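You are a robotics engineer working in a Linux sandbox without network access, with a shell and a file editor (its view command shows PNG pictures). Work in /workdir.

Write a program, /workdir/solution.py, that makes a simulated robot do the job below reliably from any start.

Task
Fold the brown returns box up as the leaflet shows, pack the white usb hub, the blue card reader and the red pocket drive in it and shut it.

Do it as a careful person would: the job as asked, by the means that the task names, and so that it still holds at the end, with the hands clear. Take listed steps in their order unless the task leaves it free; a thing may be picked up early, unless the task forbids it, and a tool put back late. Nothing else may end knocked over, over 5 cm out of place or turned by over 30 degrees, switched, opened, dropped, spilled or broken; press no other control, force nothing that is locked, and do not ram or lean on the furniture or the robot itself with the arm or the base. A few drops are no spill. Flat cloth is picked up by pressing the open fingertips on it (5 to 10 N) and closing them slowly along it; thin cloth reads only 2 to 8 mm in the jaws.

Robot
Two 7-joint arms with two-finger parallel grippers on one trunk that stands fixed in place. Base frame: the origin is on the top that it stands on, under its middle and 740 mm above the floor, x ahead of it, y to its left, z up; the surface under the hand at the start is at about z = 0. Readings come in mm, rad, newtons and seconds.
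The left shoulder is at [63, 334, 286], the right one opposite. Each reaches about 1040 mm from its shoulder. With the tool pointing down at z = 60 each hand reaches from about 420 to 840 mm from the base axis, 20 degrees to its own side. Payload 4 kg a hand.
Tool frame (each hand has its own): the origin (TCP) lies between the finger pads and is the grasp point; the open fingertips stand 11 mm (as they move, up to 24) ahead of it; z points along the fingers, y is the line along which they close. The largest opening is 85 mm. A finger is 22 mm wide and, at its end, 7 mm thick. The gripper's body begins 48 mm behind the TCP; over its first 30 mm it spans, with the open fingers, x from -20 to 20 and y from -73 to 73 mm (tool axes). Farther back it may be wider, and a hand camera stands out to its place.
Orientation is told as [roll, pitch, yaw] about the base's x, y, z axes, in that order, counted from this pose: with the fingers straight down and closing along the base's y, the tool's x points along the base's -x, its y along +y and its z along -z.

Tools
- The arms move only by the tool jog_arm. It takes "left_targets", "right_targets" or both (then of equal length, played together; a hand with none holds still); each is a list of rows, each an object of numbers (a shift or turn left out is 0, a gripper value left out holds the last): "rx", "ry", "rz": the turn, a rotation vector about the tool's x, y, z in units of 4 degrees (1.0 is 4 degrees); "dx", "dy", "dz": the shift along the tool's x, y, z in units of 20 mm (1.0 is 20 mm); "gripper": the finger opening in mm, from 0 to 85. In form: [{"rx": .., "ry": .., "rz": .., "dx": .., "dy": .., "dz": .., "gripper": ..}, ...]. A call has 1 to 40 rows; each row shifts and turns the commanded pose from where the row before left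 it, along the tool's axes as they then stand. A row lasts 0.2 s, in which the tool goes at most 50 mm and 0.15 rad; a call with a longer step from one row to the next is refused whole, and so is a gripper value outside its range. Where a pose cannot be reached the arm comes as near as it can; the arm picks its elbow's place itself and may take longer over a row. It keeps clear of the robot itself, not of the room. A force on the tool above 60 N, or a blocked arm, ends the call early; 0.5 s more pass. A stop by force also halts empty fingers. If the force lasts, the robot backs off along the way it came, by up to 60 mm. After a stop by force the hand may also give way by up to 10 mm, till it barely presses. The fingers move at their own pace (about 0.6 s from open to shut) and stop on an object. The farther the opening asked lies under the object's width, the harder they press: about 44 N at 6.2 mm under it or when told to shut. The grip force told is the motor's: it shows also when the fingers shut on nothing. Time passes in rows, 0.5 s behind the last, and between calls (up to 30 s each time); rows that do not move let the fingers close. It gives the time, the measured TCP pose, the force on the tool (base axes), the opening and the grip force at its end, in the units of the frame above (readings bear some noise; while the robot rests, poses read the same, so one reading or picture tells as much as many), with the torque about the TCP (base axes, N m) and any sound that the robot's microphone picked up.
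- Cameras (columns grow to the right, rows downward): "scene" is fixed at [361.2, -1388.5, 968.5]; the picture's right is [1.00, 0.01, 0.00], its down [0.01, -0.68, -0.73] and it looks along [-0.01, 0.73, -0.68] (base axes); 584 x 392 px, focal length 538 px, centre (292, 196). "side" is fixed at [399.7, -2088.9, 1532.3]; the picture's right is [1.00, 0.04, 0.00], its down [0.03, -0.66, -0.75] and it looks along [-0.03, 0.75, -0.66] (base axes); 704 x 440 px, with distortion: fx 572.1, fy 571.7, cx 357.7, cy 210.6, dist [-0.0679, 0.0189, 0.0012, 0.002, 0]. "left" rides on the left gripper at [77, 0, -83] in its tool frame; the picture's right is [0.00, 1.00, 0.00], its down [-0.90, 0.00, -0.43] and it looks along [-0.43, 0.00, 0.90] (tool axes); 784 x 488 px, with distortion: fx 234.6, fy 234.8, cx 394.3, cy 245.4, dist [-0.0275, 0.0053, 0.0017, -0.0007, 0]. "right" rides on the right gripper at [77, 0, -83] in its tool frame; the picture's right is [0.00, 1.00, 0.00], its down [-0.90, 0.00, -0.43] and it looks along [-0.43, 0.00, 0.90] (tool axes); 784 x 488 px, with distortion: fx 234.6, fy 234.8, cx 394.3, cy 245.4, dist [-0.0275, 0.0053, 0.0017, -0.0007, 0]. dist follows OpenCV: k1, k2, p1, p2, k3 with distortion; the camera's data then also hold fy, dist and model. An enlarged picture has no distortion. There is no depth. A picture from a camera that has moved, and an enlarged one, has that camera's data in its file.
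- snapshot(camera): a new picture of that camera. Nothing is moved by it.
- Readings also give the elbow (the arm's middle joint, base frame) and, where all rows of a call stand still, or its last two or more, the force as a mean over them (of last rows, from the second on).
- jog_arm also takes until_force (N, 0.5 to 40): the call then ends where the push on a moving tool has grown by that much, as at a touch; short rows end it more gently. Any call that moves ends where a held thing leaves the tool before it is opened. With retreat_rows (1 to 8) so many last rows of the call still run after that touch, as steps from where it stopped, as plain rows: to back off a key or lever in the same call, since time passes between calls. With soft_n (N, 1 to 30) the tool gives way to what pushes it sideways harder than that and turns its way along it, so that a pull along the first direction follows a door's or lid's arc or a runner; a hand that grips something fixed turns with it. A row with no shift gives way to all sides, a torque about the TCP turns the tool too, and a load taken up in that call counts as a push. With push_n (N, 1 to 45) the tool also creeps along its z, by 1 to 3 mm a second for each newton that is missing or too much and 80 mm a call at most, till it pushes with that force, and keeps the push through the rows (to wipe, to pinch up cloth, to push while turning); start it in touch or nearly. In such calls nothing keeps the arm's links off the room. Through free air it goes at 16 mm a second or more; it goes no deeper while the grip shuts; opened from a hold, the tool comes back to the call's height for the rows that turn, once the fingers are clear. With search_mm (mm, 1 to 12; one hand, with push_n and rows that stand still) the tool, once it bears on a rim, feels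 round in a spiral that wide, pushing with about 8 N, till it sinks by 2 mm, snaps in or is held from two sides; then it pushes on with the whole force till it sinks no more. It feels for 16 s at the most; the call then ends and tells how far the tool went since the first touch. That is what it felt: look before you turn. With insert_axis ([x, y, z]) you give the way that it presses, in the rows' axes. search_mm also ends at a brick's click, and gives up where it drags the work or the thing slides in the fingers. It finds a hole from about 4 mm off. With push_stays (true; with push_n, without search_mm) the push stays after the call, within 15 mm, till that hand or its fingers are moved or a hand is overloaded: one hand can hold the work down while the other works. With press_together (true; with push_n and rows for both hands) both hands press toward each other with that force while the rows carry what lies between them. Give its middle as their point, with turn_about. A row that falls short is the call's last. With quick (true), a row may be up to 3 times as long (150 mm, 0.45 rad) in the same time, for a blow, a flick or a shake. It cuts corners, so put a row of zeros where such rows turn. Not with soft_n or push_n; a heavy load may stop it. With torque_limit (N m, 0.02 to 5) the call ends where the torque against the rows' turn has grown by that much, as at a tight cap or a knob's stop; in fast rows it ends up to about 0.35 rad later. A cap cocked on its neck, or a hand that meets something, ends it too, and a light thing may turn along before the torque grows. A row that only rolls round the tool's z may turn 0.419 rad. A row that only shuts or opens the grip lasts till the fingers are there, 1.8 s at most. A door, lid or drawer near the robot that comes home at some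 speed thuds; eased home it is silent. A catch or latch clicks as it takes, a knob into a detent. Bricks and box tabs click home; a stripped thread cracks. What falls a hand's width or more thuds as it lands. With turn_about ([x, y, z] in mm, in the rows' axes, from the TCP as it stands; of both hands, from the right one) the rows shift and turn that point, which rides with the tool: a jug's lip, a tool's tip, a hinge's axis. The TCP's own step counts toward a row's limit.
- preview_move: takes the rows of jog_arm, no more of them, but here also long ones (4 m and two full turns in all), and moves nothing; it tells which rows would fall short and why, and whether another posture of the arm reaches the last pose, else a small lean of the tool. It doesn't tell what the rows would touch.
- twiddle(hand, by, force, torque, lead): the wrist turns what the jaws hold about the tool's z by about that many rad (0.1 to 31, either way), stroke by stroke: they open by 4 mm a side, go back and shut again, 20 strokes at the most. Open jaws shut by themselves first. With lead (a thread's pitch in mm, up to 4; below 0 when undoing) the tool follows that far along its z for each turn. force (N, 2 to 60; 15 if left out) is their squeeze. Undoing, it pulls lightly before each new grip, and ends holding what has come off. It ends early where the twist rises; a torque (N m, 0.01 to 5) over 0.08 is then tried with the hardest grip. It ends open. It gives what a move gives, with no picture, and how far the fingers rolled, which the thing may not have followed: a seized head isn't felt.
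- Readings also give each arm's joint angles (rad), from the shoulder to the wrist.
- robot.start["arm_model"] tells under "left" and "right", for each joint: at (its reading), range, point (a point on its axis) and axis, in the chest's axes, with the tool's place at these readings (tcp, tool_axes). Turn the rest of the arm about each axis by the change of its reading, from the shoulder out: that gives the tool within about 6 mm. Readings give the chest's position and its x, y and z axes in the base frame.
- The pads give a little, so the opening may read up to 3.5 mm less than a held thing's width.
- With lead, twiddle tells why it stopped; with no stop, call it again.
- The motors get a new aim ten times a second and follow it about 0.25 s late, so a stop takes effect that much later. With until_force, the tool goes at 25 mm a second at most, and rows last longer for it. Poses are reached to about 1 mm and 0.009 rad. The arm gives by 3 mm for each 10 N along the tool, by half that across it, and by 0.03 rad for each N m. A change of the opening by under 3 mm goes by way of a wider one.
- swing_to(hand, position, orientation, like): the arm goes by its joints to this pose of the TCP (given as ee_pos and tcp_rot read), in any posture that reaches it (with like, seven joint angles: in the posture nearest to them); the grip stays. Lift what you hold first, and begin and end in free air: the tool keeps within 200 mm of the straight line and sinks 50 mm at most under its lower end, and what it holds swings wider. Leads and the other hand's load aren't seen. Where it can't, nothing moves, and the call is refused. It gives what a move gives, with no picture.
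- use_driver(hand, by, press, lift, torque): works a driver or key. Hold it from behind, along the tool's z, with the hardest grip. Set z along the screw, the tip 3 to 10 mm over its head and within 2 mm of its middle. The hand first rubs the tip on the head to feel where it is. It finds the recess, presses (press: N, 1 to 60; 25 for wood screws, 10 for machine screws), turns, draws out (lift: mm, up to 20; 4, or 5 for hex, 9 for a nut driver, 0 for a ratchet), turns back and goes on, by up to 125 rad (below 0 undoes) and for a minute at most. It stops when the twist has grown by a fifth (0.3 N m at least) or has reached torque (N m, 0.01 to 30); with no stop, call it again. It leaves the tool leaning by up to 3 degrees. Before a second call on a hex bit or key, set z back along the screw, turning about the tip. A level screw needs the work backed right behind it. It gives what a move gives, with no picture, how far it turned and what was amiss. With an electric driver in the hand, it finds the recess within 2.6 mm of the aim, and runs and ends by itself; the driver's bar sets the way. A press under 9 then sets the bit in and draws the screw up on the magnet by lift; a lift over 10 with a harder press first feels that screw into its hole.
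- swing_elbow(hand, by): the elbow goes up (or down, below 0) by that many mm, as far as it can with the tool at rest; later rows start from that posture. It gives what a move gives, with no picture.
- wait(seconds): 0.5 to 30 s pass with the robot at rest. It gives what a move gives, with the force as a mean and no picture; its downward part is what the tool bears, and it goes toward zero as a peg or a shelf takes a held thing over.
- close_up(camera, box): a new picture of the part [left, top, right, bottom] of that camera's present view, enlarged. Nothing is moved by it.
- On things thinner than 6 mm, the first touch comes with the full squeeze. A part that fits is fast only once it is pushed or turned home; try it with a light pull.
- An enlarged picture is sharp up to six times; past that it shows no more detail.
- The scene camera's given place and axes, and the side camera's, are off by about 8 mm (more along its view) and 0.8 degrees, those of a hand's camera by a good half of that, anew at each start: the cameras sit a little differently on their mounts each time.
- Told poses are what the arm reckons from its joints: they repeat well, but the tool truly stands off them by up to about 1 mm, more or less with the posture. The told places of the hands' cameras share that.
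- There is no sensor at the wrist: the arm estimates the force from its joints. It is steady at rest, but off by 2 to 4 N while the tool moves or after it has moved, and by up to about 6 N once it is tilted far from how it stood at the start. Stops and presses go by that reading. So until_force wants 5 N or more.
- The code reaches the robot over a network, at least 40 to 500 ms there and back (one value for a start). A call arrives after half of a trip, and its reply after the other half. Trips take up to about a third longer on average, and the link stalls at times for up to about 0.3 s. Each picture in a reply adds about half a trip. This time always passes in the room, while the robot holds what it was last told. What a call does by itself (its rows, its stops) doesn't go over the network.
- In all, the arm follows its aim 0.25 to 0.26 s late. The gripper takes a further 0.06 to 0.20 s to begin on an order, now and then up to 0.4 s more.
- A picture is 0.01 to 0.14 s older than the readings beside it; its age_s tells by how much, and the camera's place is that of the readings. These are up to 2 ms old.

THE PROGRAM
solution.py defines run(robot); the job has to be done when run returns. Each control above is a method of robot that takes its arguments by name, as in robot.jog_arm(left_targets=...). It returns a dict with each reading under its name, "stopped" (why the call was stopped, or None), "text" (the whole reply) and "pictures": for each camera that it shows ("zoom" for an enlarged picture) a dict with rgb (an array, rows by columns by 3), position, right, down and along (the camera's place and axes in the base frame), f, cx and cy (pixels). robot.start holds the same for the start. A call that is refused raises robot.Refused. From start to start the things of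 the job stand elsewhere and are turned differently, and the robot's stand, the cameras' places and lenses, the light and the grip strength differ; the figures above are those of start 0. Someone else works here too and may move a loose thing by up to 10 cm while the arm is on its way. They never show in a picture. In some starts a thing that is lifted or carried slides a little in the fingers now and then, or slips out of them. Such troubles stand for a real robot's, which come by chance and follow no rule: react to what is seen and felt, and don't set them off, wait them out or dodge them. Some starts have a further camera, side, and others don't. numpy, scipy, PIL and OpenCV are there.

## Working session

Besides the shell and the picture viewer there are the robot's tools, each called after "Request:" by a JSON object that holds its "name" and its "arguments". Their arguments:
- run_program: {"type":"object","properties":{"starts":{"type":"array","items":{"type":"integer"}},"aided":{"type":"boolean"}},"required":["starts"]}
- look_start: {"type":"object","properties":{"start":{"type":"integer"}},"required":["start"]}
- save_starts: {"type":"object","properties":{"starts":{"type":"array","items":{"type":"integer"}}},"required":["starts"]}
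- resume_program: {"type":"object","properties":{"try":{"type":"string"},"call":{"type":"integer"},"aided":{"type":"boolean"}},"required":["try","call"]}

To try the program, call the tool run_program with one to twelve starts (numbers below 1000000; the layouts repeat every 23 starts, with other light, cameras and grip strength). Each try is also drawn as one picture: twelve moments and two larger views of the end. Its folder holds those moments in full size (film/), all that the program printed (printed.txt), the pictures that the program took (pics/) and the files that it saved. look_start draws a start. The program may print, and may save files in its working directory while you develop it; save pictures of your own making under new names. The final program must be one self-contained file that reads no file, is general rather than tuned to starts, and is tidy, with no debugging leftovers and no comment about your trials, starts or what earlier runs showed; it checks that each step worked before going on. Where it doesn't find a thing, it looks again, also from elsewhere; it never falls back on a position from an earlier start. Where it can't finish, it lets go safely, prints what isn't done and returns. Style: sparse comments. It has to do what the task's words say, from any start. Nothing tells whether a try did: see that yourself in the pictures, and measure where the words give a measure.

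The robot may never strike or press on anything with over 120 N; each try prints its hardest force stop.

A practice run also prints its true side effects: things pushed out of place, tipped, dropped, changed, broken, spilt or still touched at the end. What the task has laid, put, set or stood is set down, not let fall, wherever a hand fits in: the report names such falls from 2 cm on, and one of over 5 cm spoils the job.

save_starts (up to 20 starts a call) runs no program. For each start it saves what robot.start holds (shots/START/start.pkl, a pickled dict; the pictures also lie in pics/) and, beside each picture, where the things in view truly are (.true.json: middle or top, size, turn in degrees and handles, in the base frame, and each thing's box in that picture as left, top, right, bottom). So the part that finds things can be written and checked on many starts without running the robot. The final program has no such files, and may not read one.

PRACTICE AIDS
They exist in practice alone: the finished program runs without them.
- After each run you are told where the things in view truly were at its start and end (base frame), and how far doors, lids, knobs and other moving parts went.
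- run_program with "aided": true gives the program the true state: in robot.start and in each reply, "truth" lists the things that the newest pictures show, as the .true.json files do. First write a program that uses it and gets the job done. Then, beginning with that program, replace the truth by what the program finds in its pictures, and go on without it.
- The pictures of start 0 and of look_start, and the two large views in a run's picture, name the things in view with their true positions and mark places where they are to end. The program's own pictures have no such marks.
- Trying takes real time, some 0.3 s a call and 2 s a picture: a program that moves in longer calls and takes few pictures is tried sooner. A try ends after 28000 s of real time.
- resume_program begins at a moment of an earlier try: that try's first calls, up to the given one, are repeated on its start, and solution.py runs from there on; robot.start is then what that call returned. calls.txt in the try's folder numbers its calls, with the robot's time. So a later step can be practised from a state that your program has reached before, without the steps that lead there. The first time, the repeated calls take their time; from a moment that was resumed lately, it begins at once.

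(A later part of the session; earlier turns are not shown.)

```bash
cd /workdir && cat src/e_folds*
```

```text
def leaning(tilt, azimuth, spin=0):
    """Tool axes with the body leaning toward the azimuth; with no spin, the camera is on its upper side."""
    return turn(EZ, azimuth) @ turn(EY, tilt) @ rigid(TOOL_DOWN, (0, 0, 0)) @ turn(EZ, spin)


def touching(point, axes, toward, opening=0):
    """Pose in which the part of the fingertips that is farthest in the given direction lies at the point."""
    d = axes[:3, :3].T @ toward
    corner = np.where(np.abs(d[:2]) > .02, np.sign(d[:2]), 0) * (11, opening / 2 + 7)
    return shift(*point) @ axes @ shift(-corner[0], -corner[1], -tip(opening))


def crease_frame(name, along):
    """On the crease of the flat panel: x outward, z up."""
    _, point, out, _ = PANELS[name]
    place = np.where(out, point, along)
    return shift(*place, BOARD / 2) @ turn(EZ, np.degrees(np.arctan2(out[1], out[0])))


def presses(points, height=BOARD):
    """Ways for shut fingers onto these points of a level face, and what speaks against each."""
    choices = [(0, 0, s) for s in range(0, 360, 90)] + [(t, a, 0) for t in (15, 30, 45) for a in range(0, 360, 30)] + \
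              [(30, a, 180) for a in range(0, 360, 30)]
    poses = [touching((*point, height), leaning(*choice), -EZ) for choice in choices for point in points]
    return [[raised(T, 45) @ shift(z=-55), T] for T in poses], [c[0] / 3 + i for c in choices for i in range(len(points))]


def wall_grips(alongs, leans):
    """Ways onto the double front wall, and what speaks against each."""
    poses = [shift(along, -78.2, 54) @ turn(EY, lean) @ leaning(0, 0, spin) @ shift(z=8 + .25 * abs(lean))
             for along in alongs for lean in leans for spin in (0, 180)]
    return [[T @ shift(z=-75), T] for T in poses], [abs(T[0, 3]) / 15 for T in poses]


def item_grips(name):
    """Ways onto an item, and what speaks against each; the first six fit into the box."""
    (length, width, *_), ways, costs = ITEMS[name], [], []
    for off, lean, spin in product((0, 1, -1), (0, 20, -20, 40, -40, 55, -55), (0, 180)):
        T = touching((0, 0, 2.5), turn(EY, lean) @ leaning(0, 0, spin), -EZ, width)
        T[0, 3] = (T[2, 3] - 9) * np.tan(np.radians(lean)) + off * (length / 2 - 22)
        ways.append([raised(T, 35) @ shift(z=-55), T])
        costs.append(abs(lean) / 2.5 + 10 * abs(off))
    return np.array(ways), np.array(costs)


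class Scoop:
    """Poses, in a crease's frame, that raise a flat panel: one finger lifts its edge by friction, the other gets
    under it and pushes it round."""
    OPENING, LIFT = 40, 9.

    def __init__(self, length, spin, first, lean=15, outside=10):
        self.length, self.spin, self.first, self.lean, self.outside = length, spin, first, lean, outside
        self.half = self.OPENING / 2 + 3.5
        self.lifted = np.degrees(self.LIFT / length)
        self.roll = np.degrees((self.LIFT - 1.5) / (2 * self.half))

    def pose(self, angle, radius, finger, depth, yaw=0., roll=0., lean=0.):
        point = apply(turn(-EY, angle), (radius, 0, -BOARD / 2)) + EY * finger * self.first * self.half
        return shift(*point) @ turn(EY, lean) @ turn(EX, roll * self.first) @ turn(EZ, yaw * self.first) @ \
            shift(11, -finger * self.first * self.half, tip(self.OPENING) - depth) @ leaning(0, 0, self.spin)

    def at_edge(self, inset):
        return self.pose(0, self.length - inset, 1, 0, 5)

    def lift(self, inset):
        radius = self.length - inset
        way = [self.pose(self.lifted * t, radius, 1, 0, 5, self.roll * max(0, t * 1.2 - .2)) for t in (.17, .6, 1)]
        return way + [self.pose(self.lifted, radius, 1, 0, 0, self.roll),
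                      self.pose(self.lifted, radius, -1, self.LIFT - 1.5, -4, self.roll)]

    def push(self, angle, inset=0.):
        t = np.clip((angle - self.lifted) / 25, 0, 1)
        depth = np.interp(angle, (45, 70), (self.LIFT - 1.5, 13))
        if angle + self.lean >= 90:
            return self.pose(angle, self.length - depth, -1, 0, lean=self.lean)
        radius = self.length - inset * np.interp(angle, (25, 55), (1, 0))
        return self.pose(angle, radius, -1, depth, -4 * (1 - t), self.roll * (1 - t), self.lean * t)

    def angle(self, T):
        """How far the panel is round while the hand pushes it in this pose."""
        x, _, z = min((apply(T, (c, 0, tip(self.OPENING))) for c in (-11, 11)), key=lambda p: p[0])
        return np.degrees(np.arctan2(z, x) + BOARD / 2 / np.hypot(x, z))

    def outline(self, last):
        way = [self.at_edge(-self.outside), self.lift(0)[-1]] + [self.push(a) for a in (40, (40 + last) / 2, last)]
        return [raised(way[0], 110)] + way + [raised(way[-1], 90)]


class Fold:
    """A step that one hand does while the other holds the box; its poses are in the box's frame."""
    opening, hold_opening, force, costs, panels = Scoop.OPENING, 0, 30, 0., ()

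    def prepare(self, folds, variants, holds):
        """Keeps the holds that leave room for the panels and for the working hand."""
        self.folds, self.variants = dict(folds), variants
        self.ways = np.array([self.outline(v) for v in variants])
        self.costs = np.resize(self.costs, len(variants))
        holds, costs = map(np.array, holds)
        (A, r), (B, s) = placed_spheres(self.ways, self.opening), placed_spheres(holds, self.hold_opening)
        pairs = np.array([np.minimum(sphere_gap(B[:, -1], s, a.reshape(-1, 3), np.resize(r, a.size // 3)),
                                     sphere_gap(B[:, 0], s, a[[0, -1]].reshape(-1, 3), np.tile(r, 2))) for a in A])
        pairs = np.minimum(pairs - 8, panel_gap(B, s, PANELS, np.eye(4), folds).min(1))
        keep = pairs.max(0) > 3
        self.holds, self.hold_costs, self.pairs = holds[keep], costs[keep], pairs[:, keep]

    def take_hold(self, job, hand, way):
        job.pin(hand, way[-1], self.force)

    def let_go(self, job, hand):
        job.leave(hand)

    def done(self, job):
        return job.folds[self.name] >= self.least


class EdgeFold(Fold):
    """Bends a panel well past its angle, since the crease springs back."""

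    def __init__(self, name, folds):
        self.name = name
        kind, s = (name, 0) if name == 'flap' else name
        self.length, alongs, self.last, self.most, self.pause, self.least, rest, points = {
            'side': (53.5, (20, -10), 145, 150, 20, 82, 88, [(-s * 30, y) for y in (30, 60, -30)]),
            'wing': (45, (229,), 153, 168, 10, 89, 92, [(-s * 40, 220), (-s * 60, 220), (-s * 30, 160), (-s * 30, 265)]),
            'flap': (43.8, (0, 30, -30), 120, 135, 2, 58, 68, [(0, 200), (0, 170), (40, 190), (-40, 190)])}[kind]
        self.result = {name: rest, **{('ear', s, e): -20 for e in (-1, 1) if kind == 'side'}}
        self.prepare(folds, [(crease_frame(name, along), Scoop(self.length, spin, first))
                             for along in alongs for spin in (0, 180) for first in (1, -1)], presses(points))

    def outline(self, variant):
        frame, scoop = variant
        return [frame @ T for T in scoop.outline(self.last)]

    def perform(self, job, hand, variant):
        crease, scoop = variant
        now, held = job.folds[self.name], job.pose(other(hand))[:2, 3]
        if now > self.least - 20:
            self.last = min(self.most, self.last + (self.result[self.name] - now) / .6)
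        aim = min(self.last, 135)
        frame = job.scoop(hand, job.box @ crease, scoop, now, aim)
        while aim < self.last + 25:
            dragged = shift(*job.pose(other(hand))[:2, 3] - held, frame[2, 3] - BOARD / 2) @ job.box @ crease
            lack = self.last - scoop.angle(inv(dragged) @ job.pose(hand))
            job.trace('angle', hand, self.last - lack, aim)
            if lack < 2:
                break
            aim += min(1.3 * lack, 14)
            job.move(hand, [frame @ scoop.push(aim)], pace=(2, .05))
        job.wait(self.pause)
        job.trace('waited', hand)
        job.move(hand, [frame @ scoop.push(a) for a in np.linspace(aim, self.result[self.name] - 10, 6)], pace=(8, .1))
        job.leave(hand)


class EarFold(Fold):
    opening, force, costs, last, least = 45, 18, (0, 4, 4), 145, 70

    def __init__(self, name, folds):
        self.name, self.result = name, {name: 85}
        _, s, e = name
        self.prepare(folds, [(spin, slant) for spin in (1, -1) for slant in (0, 15, -15)],
                     presses([(-s * 40, -e * 30), (0, 108), (0, 170), (0, 240), (0, -108), (0, -165)]))

    def way(self, variant, folds, angles):
        (spin, slant), (_, s, e) = variant, self.name
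        grip = turn(EZ, slant, (s * 131, e * 122, 0)) @ tool((s * (131 + tip(3)), e * 122, BOARD / 2), -s * EX, spin * EY)
        side = min(folds['side', s], 88)
        return [panel_frame(self.name, {('side', s): side, self.name: a}) @ grip for a in angles]

    def outline(self, variant):
        way = self.way(variant, self.folds, (-20, 30, 70, 105, self.last, 90))
        return [way[0] @ shift(z=-80)] + way + [way[-1] @ shift(z=-80)]

    def perform(self, job, hand, variant):
        angles = [*np.linspace(job.folds[self.name], self.last, 30), *range(self.last - 5, 84, -5)]
        way = [job.box @ T for T in self.way(variant, job.folds, angles)]
        job.move(hand, [way[0] @ shift(z=-40), way[0]], pace=(15, .1))
        job.clasp(hand, BOARD)
        job.move(hand, way[1:30], pace=(15, .1))
        job.trace('bent', hand)
        job.wait(6)
        job.move(hand, way[30:], pace=(15, .1))
        job.grip(hand, 25)
        job.move(hand, [way[-1] @ shift(z=-80)])


class FrontRaise(Fold):
    name, least, result = 'front', 30, {'front': 45, 'rim': 15, 'inner': 5}
    top = shift(0, 3) @ crease_frame('inner', 0)

    def __init__(self, folds):
        self.prepare(folds, [Scoop(55.2, spin, first, 5) for spin in (0, 180) for first in (1, -1)],
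                     presses([(0, 20), (0, 0), (0, 35)]))

    def raising(self, scoop, wall):
        P = self.top[:3, 3]
        return shift(*apply(crease_turn('front', wall), P) - P) @ self.top @ scoop.push(wall + 45)

    def outline(self, scoop):
        way = [self.top @ T for T in scoop.outline(45)[:4]] + [self.raising(scoop, a) for a in (45, 85, 20)]
        return way + [raised(way[-1], 70)]

    def perform(self, job, hand, scoop):
        job.scoop(hand, job.box @ self.top, scoop, 0, 45)
        job.move(hand, [job.box @ self.raising(scoop, a) for a in range(5, 86, 5)], pace=(7, .1))
        job.trace('up', hand)
        job.move(hand, [job.box @ self.raising(scoop, a) for a in range(80, 19, -10)], pace=(12, .1))
        job.leave(hand)


class FrontRoll(Fold):
    name, opening, force, last, result = 'rim', 0, 24, 155, {'front': 52, 'rim': 57, 'inner': 30}

    def __init__(self, folds):
        self.prepare(folds, [0, 180], presses([(0, 150), (0, 108), (0, 200), (0, 250)]))

    def rolling(self, spin, roll, front=90):
        rim = min(.8 * roll, 90)
        wall = panel_frame('inner', {'front': front, 'rim': rim, 'inner': roll - rim})
        axes = turn(-EX, np.interp(roll, (90, 160), (-5, 12))) @ leaning(0, -90, spin)
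        gap = 11 * abs(axes[:3, 0] @ wall[:3, 2])
        P = apply(wall, (0, -141.2 - np.interp(roll, (45, 90, 180), (34, 39, 44)), -gap))
        return shift(*P) @ axes @ shift(z=-tip(self.opening))

    def creasing(self, spin, roll):
        """Close to the two creases, where a push bends the outer one and spares the inner one."""
        wall = panel_frame('inner', {'front': 90, 'rim': .85 * roll, 'inner': .15 * roll})
        axes = turn(-EX, np.interp(roll, (50, 110), (-5, 24))) @ leaning(0, -90, spin)
        return touching(apply(wall, (0, -151.2, 0)), axes, wall[:3, 2])

    def outline(self, spin):
        way = [shift(0, -45) @ self.rolling(spin, 15, 30), self.rolling(spin, 15, 30)]
        way += [self.creasing(spin, 45), self.creasing(spin, 110), self.rolling(spin, self.last)]
        return [raised(way[0], 70)] + way + [shift(0, 15, 100) @ way[-1]]

    def perform(self, job, hand, spin):
        now = max(15, job.folds['rim'] + job.folds['inner'])
        raising = np.linspace((now, 30), (now + 13, 90), 9)
        job.move(hand, [job.box @ T for T in (self.outline(spin)[1], self.rolling(spin, *raising[0]))])
        job.move(hand, [job.box @ self.rolling(spin, *a) for a in raising[1:]], pace=(7, .1))
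        job.move(hand, [job.box @ self.creasing(spin, now + 13)], pace=(5, .1))
        for roll in (roll for roll in (45, 60, 75, 90, 100, 110, 110) if roll > now + 13):
            job.move(hand, [job.give(hand) @ job.box @ self.creasing(spin, roll)], pace=(2, .04))
            if job.force(hand)[2] > 32:
                break
        job.trace('creased', hand)
        job.wait(6)
        # under load the fingers would stick on the rim
        job.move(hand, [job.box @ T for T in (self.creasing(spin, 80), self.rolling(spin, 80))], pace=(4, .06))
        job.trace('eased', hand)
        job.move(hand, [job.box @ self.rolling(spin, a) for a in range(85, self.last + 1, 5)], pace=(4, .1))
        job.trace('rolled', hand)
        job.wait(3)
        job.move(hand, [job.box @ shift(0, 15, z) @ self.rolling(spin, self.last) for z in (10, 100)], pace=(12, .1))

    def done(self, job):
        return job.folds['rim'] + job.folds['inner'] > 76


class FrontPinch(Fold):
    name, opening, force, result = 'inner', 85, 24, {'front': 90, 'rim': 82, 'inner': 98}
    # the outer fingertip's y and z, the opening, the lean
    RAISE = [(-140, 36, 85, 30), (-115, 36, 85, 30), (-98, 45, 85, 30), (-82, 48, 85, 35)]
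    CLOSE = [(-82, 48, width, 35) for width in (74, 63, 52, 40)]
    DOWN = [(-82, 42, 40, 18), (-82, 38, 40, 0), (-82, 29, 35, 0), (-82, 20, 29, 0), (-82, 9, 26, 0)]
    SHUT = [(-85, 13, 28, -7), (-85, 13, 20, -5), (-84, 13, 14, -2), (-83, 13, 0, 0), (-83, 13, 0, 3), (-83, 13, 0, 0)]

    def __init__(self, folds):
        self.prepare(folds, [0, 180], presses([(0, 150), (0, 200), (0, 250)]))

    def astride(self, spin, y, z, opening, lean):
        width = max(opening, 9)
        return shift(0, y, z) @ turn(EX, lean) @ shift(0, width / 2, tip(width)) @ leaning(0, 0, spin)

    def outline(self, spin):
        way = [self.astride(spin, *step) for step in (self.RAISE[0], self.RAISE[-1], self.DOWN[1], self.SHUT[0])]
        return [raised(way[0], 80)] + way + [raised(way[-1], 110)]

    def perform(self, job, hand, spin):
        for steps, pace in (self.RAISE[:1], 20), (self.RAISE, 6), (self.CLOSE, 5), (self.DOWN, 4), (self.SHUT, 4):
            job.move(hand, [job.box @ self.astride(spin, *s) for s in steps], [s[2] for s in steps], pace=(pace, .04))
            job.trace('pinch', hand)
        job.wait(2)
        width = job.opening(hand)
        job.trace('pinched', hand)
        job.grip(hand, min(85, width + 18))
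        job.move(hand, [job.box @ self.astride(spin, -83, 70, 0, 0)], pace=(12, .1))
        if width < 16 and job.clicks < 2:
            job.grip(hand, 0)
            job.touch(hand, job.box @ touching((0, -77, 56), leaning(0, 0, spin), -EZ))
            job.press(hand, 15, stays=False)
            job.trace('seated', hand)
        job.move(hand, [job.box @ self.outline(spin)[-1]])

    def done(self, job):
        return job.clicks > 0 and job.folds['front'] > 84 and job.folds['rim'] + job.folds['inner'] > 170


class LidRaise(Fold):
    name, hold_opening, result = 'back', 30, {'back': 45, 'lid': 17}

    def __init__(self, folds):
        self.prepare(folds, [(crease_frame('back', along), Scoop(207.8, spin, first, outside=32))
                             for along in (0, 45, -45) for spin in (0, 180) for first in (1, -1)],
                     wall_grips((0, 45, -45), (0, 25, -25, 45, -45)))

    def pushing(self, variant, lid):
        frame, scoop = variant
        return raised(frame, 53.1) @ Scoop(153.2, scoop.spin, scoop.first).push(90 + lid)

    def outline(self, variant):
        frame, scoop = variant
        way = [frame @ T for T in scoop.outline(90)[:-1]] + [self.pushing(variant, 30)]
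        return way + [shift(0, 45, 70) @ frame @ scoop.push(50)]

    def take_hold(self, job, hand, way):
        job.move(hand, way[1:])
        job.clasp(hand, 9.5)

    def let_go(self, job, hand):
        job.grip(hand, self.hold_opening)
        job.move(hand, [job.aim[hand] @ shift(z=-85)])

    def perform(self, job, hand, variant):
        crease, scoop = variant
        job.scoop(hand, job.box @ crease, scoop, 0, 50, preload=4)
        way = [crease @ scoop.push(a, 2) for a in range(53, 91, 3)] + [self.pushing(variant, a) for a in range(3, 31, 3)]
        job.move(hand, [job.box @ T for T in way], pace=(10, .05))
        job.trace('up', hand)
        job.wait(10)
        job.move(hand, [job.box @ T for T in way[::-2] + [shift(0, 45, z) @ way[0] for z in (0, 70)]], pace=(20, .1))

    def done(self, job):
        return job.folds['back'] + job.folds['lid'] > 48


class LidShut(Fold):
    """One hand pushes the lid down; the other first keeps the box from sliding, then guides the flap in."""
    name, result = 'lid', {'back': 88, 'lid': 93, 'flap': 86}

    def __init__(self, folds):
        stops = [touching((0, -84, 35), turn(EY, roll) @ leaning(tilt, -90, spin), EY)
                 for tilt in (22, 32) for roll in (0, 20, -20) for spin in (0, 180)]
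        self.prepare(folds, [(spin, lean) for spin in (0, 180) for lean in (10, 25)],
                     ([[shift(0, -25, 70) @ T, shift(0, 26, 35) @ T, T] for T in stops], np.zeros(len(stops))))

    def pushing(self, variant, total):
        spin, lean = variant
        lid = np.interp(total, (0, 76, 124, 200), (0, 22, 34, 110))
        frame = panel_frame('lid', {'back': total - lid, 'lid': lid})
        axes = leaning(np.interp(total, (60, 170), (lean + 10, lean - 5)), 90, spin)
        radius = np.interp(total, (90, 125, 135, 157), (128, 110, 110, 70))
        return touching(apply(frame, (0, 134.6 + radius, 0)), axes, frame[:3, 2], self.opening)

    def outline(self, variant):
        way = [self.pushing(variant, total) for total in (45, 90, 124, 150, 180)]
        return [shift(0, 45, z) @ way[0] for z in (60, 0)] + way + [raised(way[-1], 90)]

    def take_hold(self, job, hand, way):
        job.move(hand, [shift(*job.box[:3, 1] * -20) @ way[-1], way[-1]], pace=(10, .1))

    def perform(self, job, hand, variant):
        guide, stop = other(hand), job.aim[other(hand)]

        def lead(places, pace, firmly=False):
            give = job.give(guide) if firmly else np.eye(4)
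            job.move(guide, [give @ shift(*job.box[:3, :3] @ (0, y + 84, z - 35)) @ stop for y, z in places], pace=(pace, .1))
            job.trace(places[-1], guide)

        way = [self.outline(variant)[1]] + [self.pushing(variant, a) for a in np.linspace(45, 158, 30)]
        job.move(hand, [job.box @ T for T in way], pace=(12, .05))
        job.trace('hooked', hand)
        lead([(-115, 45), (-115, 108), (-105, 108)], 10)
        lead([(-90, 97), (-76, 89), (-64, 85)], 4)
        lead([(-62, 84)], 2, True)
        job.press(hand, 10)
        job.trace('pressed', hand)
        for inward, force in (-62, 16), (-56, 22):
            lead([(inward, 71)], 2, True)
            job.press(hand, force)
            job.trace('pressed', hand)
            if apply(job.pose(hand), tip(self.opening) * EZ)[2] < 72:
                break
        lead([(-100, 74)], 5)
        job.aim[hand] = job.pose(hand)
        for _ in range(2):
            job.press(hand, 14)
        job.trace('shut', hand)
        job.wait(5)
        job.move(hand, [raised(job.aim[hand], 90)], pace=(8, .1))

    def done(self, job):
        return job.folds['back'] + job.folds['lid'] > 176


def leaflet_steps():
    makers = [partial(EdgeFold, ('side', s)) for s in (1, -1)]
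    makers += [partial(EarFold, ('ear', s, e)) for e in (-1, 1) for s in (1, -1)]
    makers += [FrontRaise, FrontRoll, FrontPinch]
    makers += [partial(EdgeFold, name) for name in (('wing', 1), ('wing', -1), 'flap')] + [LidRaise, LidShut]
    folds, steps = dict(FLAT), []
    for make in makers:
        steps.append(make(folds))
        folds.update(steps[-1].result)
    return steps
```

```bash
cd /workdir && cat src/d_cell* src/f_plan*
```

```text
SAFE = 25
NOWHERE = np.full((1, 3), 1e4)


class Cell:
    """The robot, with what is known of the room around it."""

    def __init__(self, robot):
        self.robot = robot
        self.state = dict(robot.start)
        self.arms = {h: Arm(robot.start['arm_model'][h], robot.start['chest position']) for h in HANDS}
        self.aim = {h: self.pose(h) for h in HANDS}
        self.asked = dict.fromkeys(HANDS, 85)
        self.table = self.wall = self.leaflet = self.box = None
        self.folds, self.items = dict(FLAT), {}
        self.clicks = 0
        self.shunned = []

    def note(self, reply):
        self.state.update(reply)
        self.clicks += reply['text'].count('click')
        return reply

    def pose(self, hand):
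        R = Rot.from_euler('xyz', self.state[hand + '_tcp_rot']).as_matrix() @ TOOL_DOWN
        return rigid(R, self.state[hand + '_ee_pos'])

    def joints(self, hand):
        return np.array(self.state[hand + '_joint angles'])

    def force(self, hand):
        return np.array(self.state[hand + '_ft_force'])

    def opening(self, hand):
        return self.state[hand + '_opening']

    def rows(self, hand, way):
        rows = []
        for a, b in zip([self.aim[hand]] + way, way):
            d = inv(a) @ b
            values = [*d[:3, 3] / 20, *np.degrees(Rot.from_matrix(d[:3, :3]).as_rotvec()) / 4]
            rows.append(dict(zip(('dx', 'dy', 'dz', 'rx', 'ry', 'rz'), map(float, values))))
        return rows

    def attempt(self, hand, way, opening=None, pace=(30, .12), holding=False, **options):
        """Takes the hand through the poses; tells why it stopped early, if it did."""
        way, steps, grips = list(way), [], []
        for i, (a, b) in enumerate(zip([self.aim[hand]] + way, way)):
            length, angle = apart(a, b)
            part = between(a, b, max(1, int(np.ceil(max(length / pace[0], angle / pace[1])))))
            steps += part
            grips += [None if opening is None else float(np.resize(opening, len(way))[i])] * len(part)
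        while steps:
            rows = self.rows(hand, steps[:40])
            for row, grip in zip(rows, grips):
                if grip is not None and grip != self.asked[hand] or grip is not None and row is rows[0]:
                    row['gripper'] = self.asked[hand] = grip
            reply = self.note(self.robot.jog_arm(**{hand + '_targets': rows}, **options))
            stopped = reply['stopped'] or ('out of reach' if 'out of reach' in reply['text'] else None)
            self.aim[hand] = self.pose(hand) if stopped or holding or 'push_n' in options else steps[len(rows) - 1]
            if stopped and (holding or 'left the tool' not in stopped):
                return stopped
            if stopped:
                done = max(0, int(re.search(r'row (\d+)', stopped + ' row 2').group(1)) - 1)
                return self.attempt(hand, steps[done:], None if opening is None else grips[done:], pace, **options)
            steps, grips = steps[40:], grips[40:]

    def move(self, hand, way, *args, **options):
        stopped = self.attempt(hand, way, *args, **options)
        if stopped:
            raise Failed('the %s hand was stopped: %s' % (hand, stopped[:80]))

    def grip(self, hand, opening):
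        if opening != self.asked[hand]:
            self.move(hand, [self.aim[hand]], opening)
        return self.opening(hand)

    def wait(self, seconds):
        self.note(self.robot.wait(seconds=float(seconds)))

    def touch(self, hand, T):
        """Comes down onto what lies under the pose; tells how much higher than expected it is."""
        self.move(hand, [raised(T, 25), raised(T, 5)])
        if not self.attempt(hand, [raised(T, -10)], pace=(1.5, .1), until_force=5):
            raise Failed('nothing felt under the %s hand' % hand)
        return self.pose(hand)[2, 3] - T[2, 3]

    def downward(self, hand):
        return (self.aim[hand][:3, :3].T @ -EZ).tolist()

    def press(self, hand, force, stays=True):
        return self.attempt(hand, [self.aim[hand]] * 8, push_n=force, push_stays=stays, insert_axis=self.downward(hand))

    def drag(self, hand, way, force):
        """Presses on what lies under the first pose and takes it along the others."""
        self.touch(hand, way[0])
        self.press(hand, force, stays=False)
        self.move(hand, way[1:], pace=(10, .05), push_n=force, insert_axis=self.downward(hand))

    def give(self, hand):
        """The shift that makes up for how far the arm gives under its present load."""
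        return shift(*self.aim[hand][:3, 3] - self.pose(hand)[:3, 3])

    def leave(self, hand, height=45):
        T = raised(self.pose(hand), height)
        self.move(hand, [T, T @ shift(z=-55)])

    def swing(self, hand, T, q):
        turned = Rot.from_matrix(T[:3, :3] @ TOOL_DOWN).as_euler('xyz')
        try:
            reply = self.note(self.robot.swing_to(hand=hand, position=T[:3, 3].tolist(), orientation=turned.tolist(),
                                                  like=q.tolist()))
        except self.robot.Refused:
            self.aim[hand] = self.pose(hand)
            return self.move(hand, [*map(self.arms[hand].pose, np.linspace(self.joints(hand), q, 9)[1:-1]), T])
        self.aim[hand] = self.pose(hand) if reply['stopped'] else T
        if reply['stopped']:
            raise Failed('the %s arm was stopped on its way' % hand)

    def table_gap(self, P):
        frame, half = self.table
        return (half - np.abs(apply(inv(frame), P)[..., :2])).min(-1)

    def room_gap(self, hand, C, r):
        """Least gap between an arm's balls and the table, what may stand beyond it, the wall, the leaflet and the
        robot's own stand."""
        C, r = C[..., :-4, :], r[:-4]
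        own, second = self.arms[hand].base, self.arms[other(hand)].base
        gaps = [segment_distance(C, a, b) - r - size for a, b, size in MAST + [(second, second + 290 * EZ, 57)]]
        gaps += [segment_distance(C[..., :16, :], own, own + 290 * EZ) - r[:16] - 60, (C[..., 2] - r + 15)[..., r > 20]]
        if self.leaflet is not None:
            gaps += [leaflet_distance(C, self.leaflet) - r, self.wall[1] - C[..., :2] @ self.wall[0] - r,
                     np.maximum(self.table_gap(C) + 250, C[..., 2] - 260) - r]
        return np.min([gap.min(-1) for gap in gaps], 0)

    def balls(self, hand):
        return self.arms[hand].spheres(self.joints(hand), self.opening(hand))

    def mutual(self, hand, Q, opening):
        return sphere_gap(*self.arms[hand].spheres(Q, opening), *self.balls(other(hand)))

    def free_space(self, hand, Q):
        """Least gap between the arm at the joint angles Q and everything else."""
        C, r = self.arms[hand].spheres(Q, self.opening(hand))
        gaps = [self.room_gap(hand, C, r), self.mutual(hand, Q, self.opening(hand)) - 8, (C[..., :16, 2] - r[:16]).min(-1) - 25]
        if self.box is not None:
            gaps.append(panel_gap(C[..., :16, :], r[:16], PANELS, self.box, self.folds, fingers=True))
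        return np.min(gaps, 0)

    def rate(self, hand, ways, opening, panels=(), swivels=(0, -.6, .6)):
        """Joint angles and margin in mm for each way, once for each place of the elbow."""
        paths = np.concatenate([ways] * len(swivels))
        Q, room = self.arms[hand].follow(paths, np.repeat(swivels, len(ways)))
        margin = np.minimum(room * 150, 35)
        good = margin > 0
        if good.any():
            C, r = self.arms[hand].spheres(Q[good], opening)
            gap = np.minimum(self.room_gap(hand, C, r), panel_gap(C[..., :16, :], r[:16], panels, self.box, self.folds))
            margin[good] = np.minimum(margin[good], gap.min(1))
        margin -= np.repeat(np.abs(swivels), len(ways)) * 3
        for q in (q for whose, q in self.shunned if whose == hand):
            margin = np.where(np.abs(Q[:, 0] - q)[:, :6].max(1) < .4, np.minimum(margin, 3.5), margin)
        return Q, margin

    def can_swing(self, hand, a, b):
        """Whether the way by the joints from a to b is free, or at least nowhere tighter than at its ends."""
        length = np.abs(b - a)[:6].max() + np.abs(b - a)[6] / 4
        t = np.linspace(0, 1, 4 + int(length / .07))
        Q = a + (b - a) * t[:, None]
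        tcp = self.arms[hand].forward(Q)[0][:, 7]
        if tcp[:, 2].min() < min(tcp[0, 2], tcp[-1, 2]) - 35 or segment_distance(tcp, tcp[0], tcp[-1] + 1e-3).max() > 150:
            return False
        gap = self.free_space(hand, Q)
        needed = np.minimum(SAFE, np.minimum(gap[0] + 40 * length * t, gap[-1] + 40 * length * (1 - t)))
        return bool((gap > needed - 3).all())

    def route(self, hand, a, b):
        """Postures between a and b, from two trees that grow toward each other; None if none are found."""
        if self.can_swing(hand, a, b):
            return []
        arm, rng = self.arms[hand], np.random.default_rng(1)
        trees, needed = [[[a]], [[b]]], np.clip(self.free_space(hand, np.array([a, b])).min() - 12, 15, SAFE + 10)
        for i in range(900):
            mine, theirs = trees[i % 2], trees[1 - i % 2]
            branch = mine[rng.integers(len(mine)) * (rng.random() < .7)]
            q = branch[-1] + ((b, a)[i % 2] - branch[-1]) * rng.uniform(0, .7, 7) * rng.integers(2)
            q = q + rng.normal(0, rng.uniform(0, .1 + i / 2500), 7)
            aside = shift(*rng.normal(0, 25 + i / 10, 2), 200 * rng.random() ** 1.5)
            Q, room = arm.follow((aside @ arm.pose(q))[None, None], start=q)
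            q = Q[0, 0]
            if room[0] < .08 or self.free_space(hand, Q[0])[0] < needed or not self.can_swing(hand, branch[-1], q):
                continue
            mine.append(branch + [q])
            for rest in sorted(theirs, key=lambda r: np.abs(r[-1] - q).max() + len(r) / 3)[:3]:
                if self.can_swing(hand, q, rest[-1]):
                    way = (mine[-1] + rest[::-1])[::-1 if i % 2 else 1]
                    for k in range(len(way) - 2, 0, -1):
                        if self.can_swing(hand, way[k - 1], way[k + 1]):
                            del way[k]
                    return way[1:-1]

    def travel(self, hand, T, q, alone=False):
        """Goes to the pose T in the posture q by a free way, for which the other arm may have to draw back."""
        vias = self.route(hand, self.joints(hand), q)
        if vias is None and not alone:
            self.make_way(other(hand), np.linspace(self.joints(hand), q, 8), 150, alone=True)
            vias = self.route(hand, self.joints(hand), q)
        if vias is None or self.mutual(hand, q, self.opening(hand)) < 5:
            self.shunned.append((hand, q))
            raise Failed('no free way for the %s hand' % hand)
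        for via in vias:
            self.swing(hand, self.arms[hand].pose(via), via)
        self.swing(hand, T, q)

    def make_way(self, hand, postures, wanted=50, points=NOWHERE, alone=False):
        """Takes the hand to a near place that is clear of these postures of the other arm, and of these points."""
        arm, now = self.arms[hand], self.joints(hand)
        D, s = self.arms[other(hand)].spheres(np.array(postures), 85)

        def clearance(q):
            C, r = arm.spheres(q, 85)
            return np.min([(cKDTree(points).query(C)[0] - r).min(-1), *(sphere_gap(C, r, balls, s) for balls in D)], 0)

        if clearance(now) > wanted * .6:
            return
        Q = np.array([(now[0] + swing, lean, 0, bend, 0, min(np.pi - lean - bend, 1.8), now[6])
                      for swing in np.arange(-3, 3.1, .25) for lean in (-.4, -.1, .2, .5) for bend in (1, 1.35, 1.7, 2.05)])
        gap = np.minimum(clearance(Q), wanted)
        safe = np.minimum(self.free_space(hand, Q), 200 * np.minimum(Q - arm.low, arm.high - Q)[:, 0])
        merit = np.where(safe > 15, gap + np.minimum(safe, 60) - 12 * np.abs(Q - now).max(1), -1e3)
        order = np.argsort(-merit)
        if merit.max() < -999:
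            raise Failed('the %s hand cannot make way' % hand)
        best = next((i for i in order[merit[order] > merit.max() - (60 if alone else 20)][:60]
                     if self.can_swing(hand, now, Q[i])), order[0])
        self.travel(hand, arm.pose(Q[best]), Q[best], alone)

    def travel_both(self, goals):
        first = max(HANDS, key=lambda h: self.mutual(h, goals[h][1], self.opening(h)))
        self.make_way(other(first), [goals[first][1]], 30)
        self.travel(first, *goals[first])
        self.travel(other(first), *goals[other(first)])
        if apart(self.aim[first], goals[first][0])[0] > 1:
            self.travel(first, *goals[first], alone=True)

    def choose(self, ways, opening, panels=(), costs=0., hands=HANDS):
        """The best of the ways for one hand: its merit, the hand, the way's number and the joint angles along it."""
        best = None
        for hand in hands:
            Q, margin = self.rate(hand, ways, opening, panels)
            merit = margin - 2 * np.abs(Q[:, 0] - self.joints(hand)).max(1) - np.resize(costs, len(Q))
            merit -= np.clip(30 - self.mutual(hand, Q[:, 0], opening), 0, 60) / 5
            i = np.argmax(np.where(margin > 3, merit, -np.inf))
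            if margin[i] > 3 and (best is None or merit[i] > best[0]):
                best = merit[i], hand, i % len(ways), Q[i]
        return best

    def begin(self, hand, T, Q, opening, points=NOWHERE):
        """Clears the way Q of the other arm and goes to its first pose T."""
        self.make_way(other(hand), Q, points=points)
        self.grip(hand, opening)
        self.travel(hand, T, Q[0])


MIDDLE = np.array([0., 60., 0.])


def placed(frames, points):
    return points @ frames[..., :3, :3].swapaxes(-1, -2) + frames[..., None, :3, 3]


class Planner(Cell):
    """Finds where the box has to lie for the hands to get at it, and how it gets there."""

    def team(self, fold, box, enough=99):
        """Best choice for a fold: margin, working hand, variant, its joint angles, the hold and its joint angles."""
        top, best = -99, (-99,)
        for hand in HANDS:
            Q, margin = self.rate(hand, box @ fold.ways, fold.opening)
            some = np.argsort(np.resize(fold.costs, len(Q)) - margin)[:8]
            some = some[margin[some] > 0]
            if not len(some):
                continue
            variant, (A, r) = some % len(fold.ways), self.arms[hand].spheres(Q[some], fold.opening)
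            bound = np.minimum(margin[some, None], fold.pairs[variant])
            price = fold.costs[variant, None] + fold.hold_costs
            order = np.argsort(-(bound - price).max(0, initial=-99), kind='stable')
            for batch in np.array_split(order, 1 + len(order) // 40):
                if best[0] > enough or (bound - price)[:, batch].max(initial=-99) <= top:
                    break
                H, room = self.rate(other(hand), box @ fold.holds[batch], fold.hold_opening)
                holds = np.resize(batch, len(H))
                least = np.minimum(bound[:, holds], room)
                hope = (least - price[:, holds]).max(0)
                for j in np.argsort(-hope)[:30]:
                    if hope[j] <= top or room[j] <= 0 or best[0] > enough:
                        break
                    B, s = self.arms[other(hand)].spheres(H[j], fold.hold_opening)
                    gaps = [sphere_gap(A[:, ends], r, B[k], s).min(1) for ends, k in ((slice(None), -1), ([0, -1], 0), ([-2], -2))]
                    gap = np.minimum(least[:, j], np.min(gaps, 0) - 12)
                    merit = gap - price[:, holds[j]] - np.maximum(0, 12 - gap)
                    k = np.argmax(merit)
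                    if merit[k] > top and gap[k] > 0:
                        top, best = merit[k], (gap[k], hand, variant[k], Q[some[k]], fold.holds[holds[j]], H[j])
        return best

    def stand_gap(self, P):
        gaps = [segment_distance(P, a, b) - size for a, b, size in MAST]
        return np.min(gaps + [np.linalg.norm(P[..., :2] - arm.base[:2], axis=-1) - 60 for arm in self.arms.values()], 0)

    def box_gap(self, boxes, points, overhang=0, slips_under=False):
        """Least gap between the box in these places and what is around it; flat card slips under the robot."""
        if boxes.ndim > 2 and len(boxes) > 500:
            return np.concatenate([self.box_gap(part, points, overhang, slips_under) for part in np.array_split(boxes, 200)])
        P = placed(boxes, points)
        stand = np.maximum(self.stand_gap(P), np.where(slips_under & (points[:, 2] < 2), 21, -99))
        return np.min([leaflet_distance(P, self.leaflet), stand, self.wall[1] - P[..., :2] @ self.wall[0],
                       self.table_gap(P) + overhang], (0, -1))

    def distance(self, a, b):
        return np.linalg.norm(apply(a, MIDDLE) - apply(b, MIDDLE)) + 150 * apart(a, b)[1]

    def spread(self, start, folds):
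        """Places all over the table, the last being the start; the cost of the way to each, and its forerunner."""
        frame, half = self.table
        axes = [np.arange(130 - h, h - 129, 20.) for h in half] + [np.arange(0, 360, 7.5)]
        grid = np.stack(np.meshgrid(*axes, indexing='ij'), -1)
        x, y, yaw = grid.reshape(-1, 3).T
        places = np.tile(np.eye(4), (len(x), 1, 1))
        places[:, :3, :3], places[:, 0, 3], places[:, 1, 3] = Rot.from_euler('z', yaw[:, None], True).as_matrix(), x, y
        places = np.concatenate([frame @ places @ shift(*-MIDDLE), [start]])
        points = outline_points(folds)
        gap = self.box_gap(places, points, 90, True)
        toll = 1 + (np.maximum(0, 32 - gap) / 10) ** 3
        index, edges = np.arange(len(x)).reshape(grid.shape[:3]), []
        for step in list(product((-1, 0, 1), repeat=3))[14:]:
            inside = tuple(slice(max(0, -d), n - max(0, d)) for d, n in zip(step[:2], index.shape))
            a, b = index[inside].ravel(), np.roll(index, np.negative(step), (0, 1, 2))[inside].ravel()
            edges.append((a, b, 20 * np.linalg.norm(step) * np.maximum(toll[a], toll[b])))
        near = np.linalg.norm(placed(places[:-1], np.array([(0, -150, 0), (0, 280, 0)])) -
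                              apply(start, [(0, -150, 0), (0, 280, 0)]), axis=-1).max(1)
        first = np.argsort(near)[:20]
        edges.append((first * 0 + len(x), first, 1 + near[first] * toll[first]))
        a, b, weight = map(np.concatenate, zip(*edges))
        return places, *dijkstra(coo_matrix((weight, (a, b)), (len(places),) * 2).tocsr(), False, len(x), True)

    def box_path(self, start, goal, folds):
        """A clear way for the box, in steps of 30 mm or less."""
        places, _, before = self.spread(start, folds)
        i = np.argmin(np.linalg.norm((places - goal)[:, :2] * (200, 200, 0, 1), axis=(1, 2)))
        path, points = [goal], outline_points(folds)
        while i >= 0:
            path.insert(0, places[i])
            i = before[i]
        gap = self.box_gap(np.array(path), points, 90, True)
        way, i = [start], 0
        while i < len(path) - 1:
            for j in range(len(path) - 1, i, -1):
                steps = 1 + int(self.distance(path[i], path[j]) / 30)
                part = np.array(between(path[i] @ shift(*MIDDLE), path[j] @ shift(*MIDDLE), steps)) @ shift(*-MIDDLE)
                along = np.interp(np.linspace(i, j, steps + 1)[1:], range(len(gap)), gap)
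                if (self.box_gap(part, points, 90, True) > np.minimum(along - 4, 28)).all():
                    break
            way, i = way + list(part), j
        return np.array(way)

    def place_for(self, steps, start):
        """A place near the start that suits many of the next steps, and their number."""
        places, costs, _ = self.spread(start, steps[0].folds)
        some = np.nonzero(costs < 6000)[0]
        some = np.random.default_rng(0).permutation(some[self.box_gap(places[some], outline_points(steps[0].folds)) > 12])
        outlines, best = [outline_points(fold.folds) for fold in steps], (-np.inf,)

        def rating(i):
            least, result = 35, (-np.inf,)
            for count, (fold, points) in enumerate(zip(steps, outlines), 1):
                least = min(least, self.team(fold, places[i], 22)[0] if self.box_gap(places[i], points) > 12 else 0)
                if least < 4:
                    break
                result = max(result, (250 * count + np.interp(least, (4, 12, 22), (-900, 0, 300)) - costs[i] / 2, i, count))
            return result

        for begin in range(0, len(some), 350):
            best = max(best, *map(rating, some[begin:begin + 350]))
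            if best[0] > -np.inf:
                break
        if best[0] == -np.inf:
            raise Failed('no place where the hands can fold the %s' % (steps[0].name,))
        tried = set(some[:begin + 350])
        while True:
            near = np.linalg.norm((places[some] - places[best[1]])[:, :2] * (150, 150, 0, 1), axis=(1, 2))
            fresh = set(some[np.argsort(near)[:20]]) - tried
            if not fresh:
                return places[best[1]], best[2]
            best, tried = max(best, *map(rating, fresh)), tried | fresh

    def plan(self, steps):
        """The box's place for each step."""
        places = [self.box]
        while len(places) <= len(steps):
            place, count = self.place_for(steps[len(places) - 1:], places[-1])
            places += [place] * count
        return places[1:]
```

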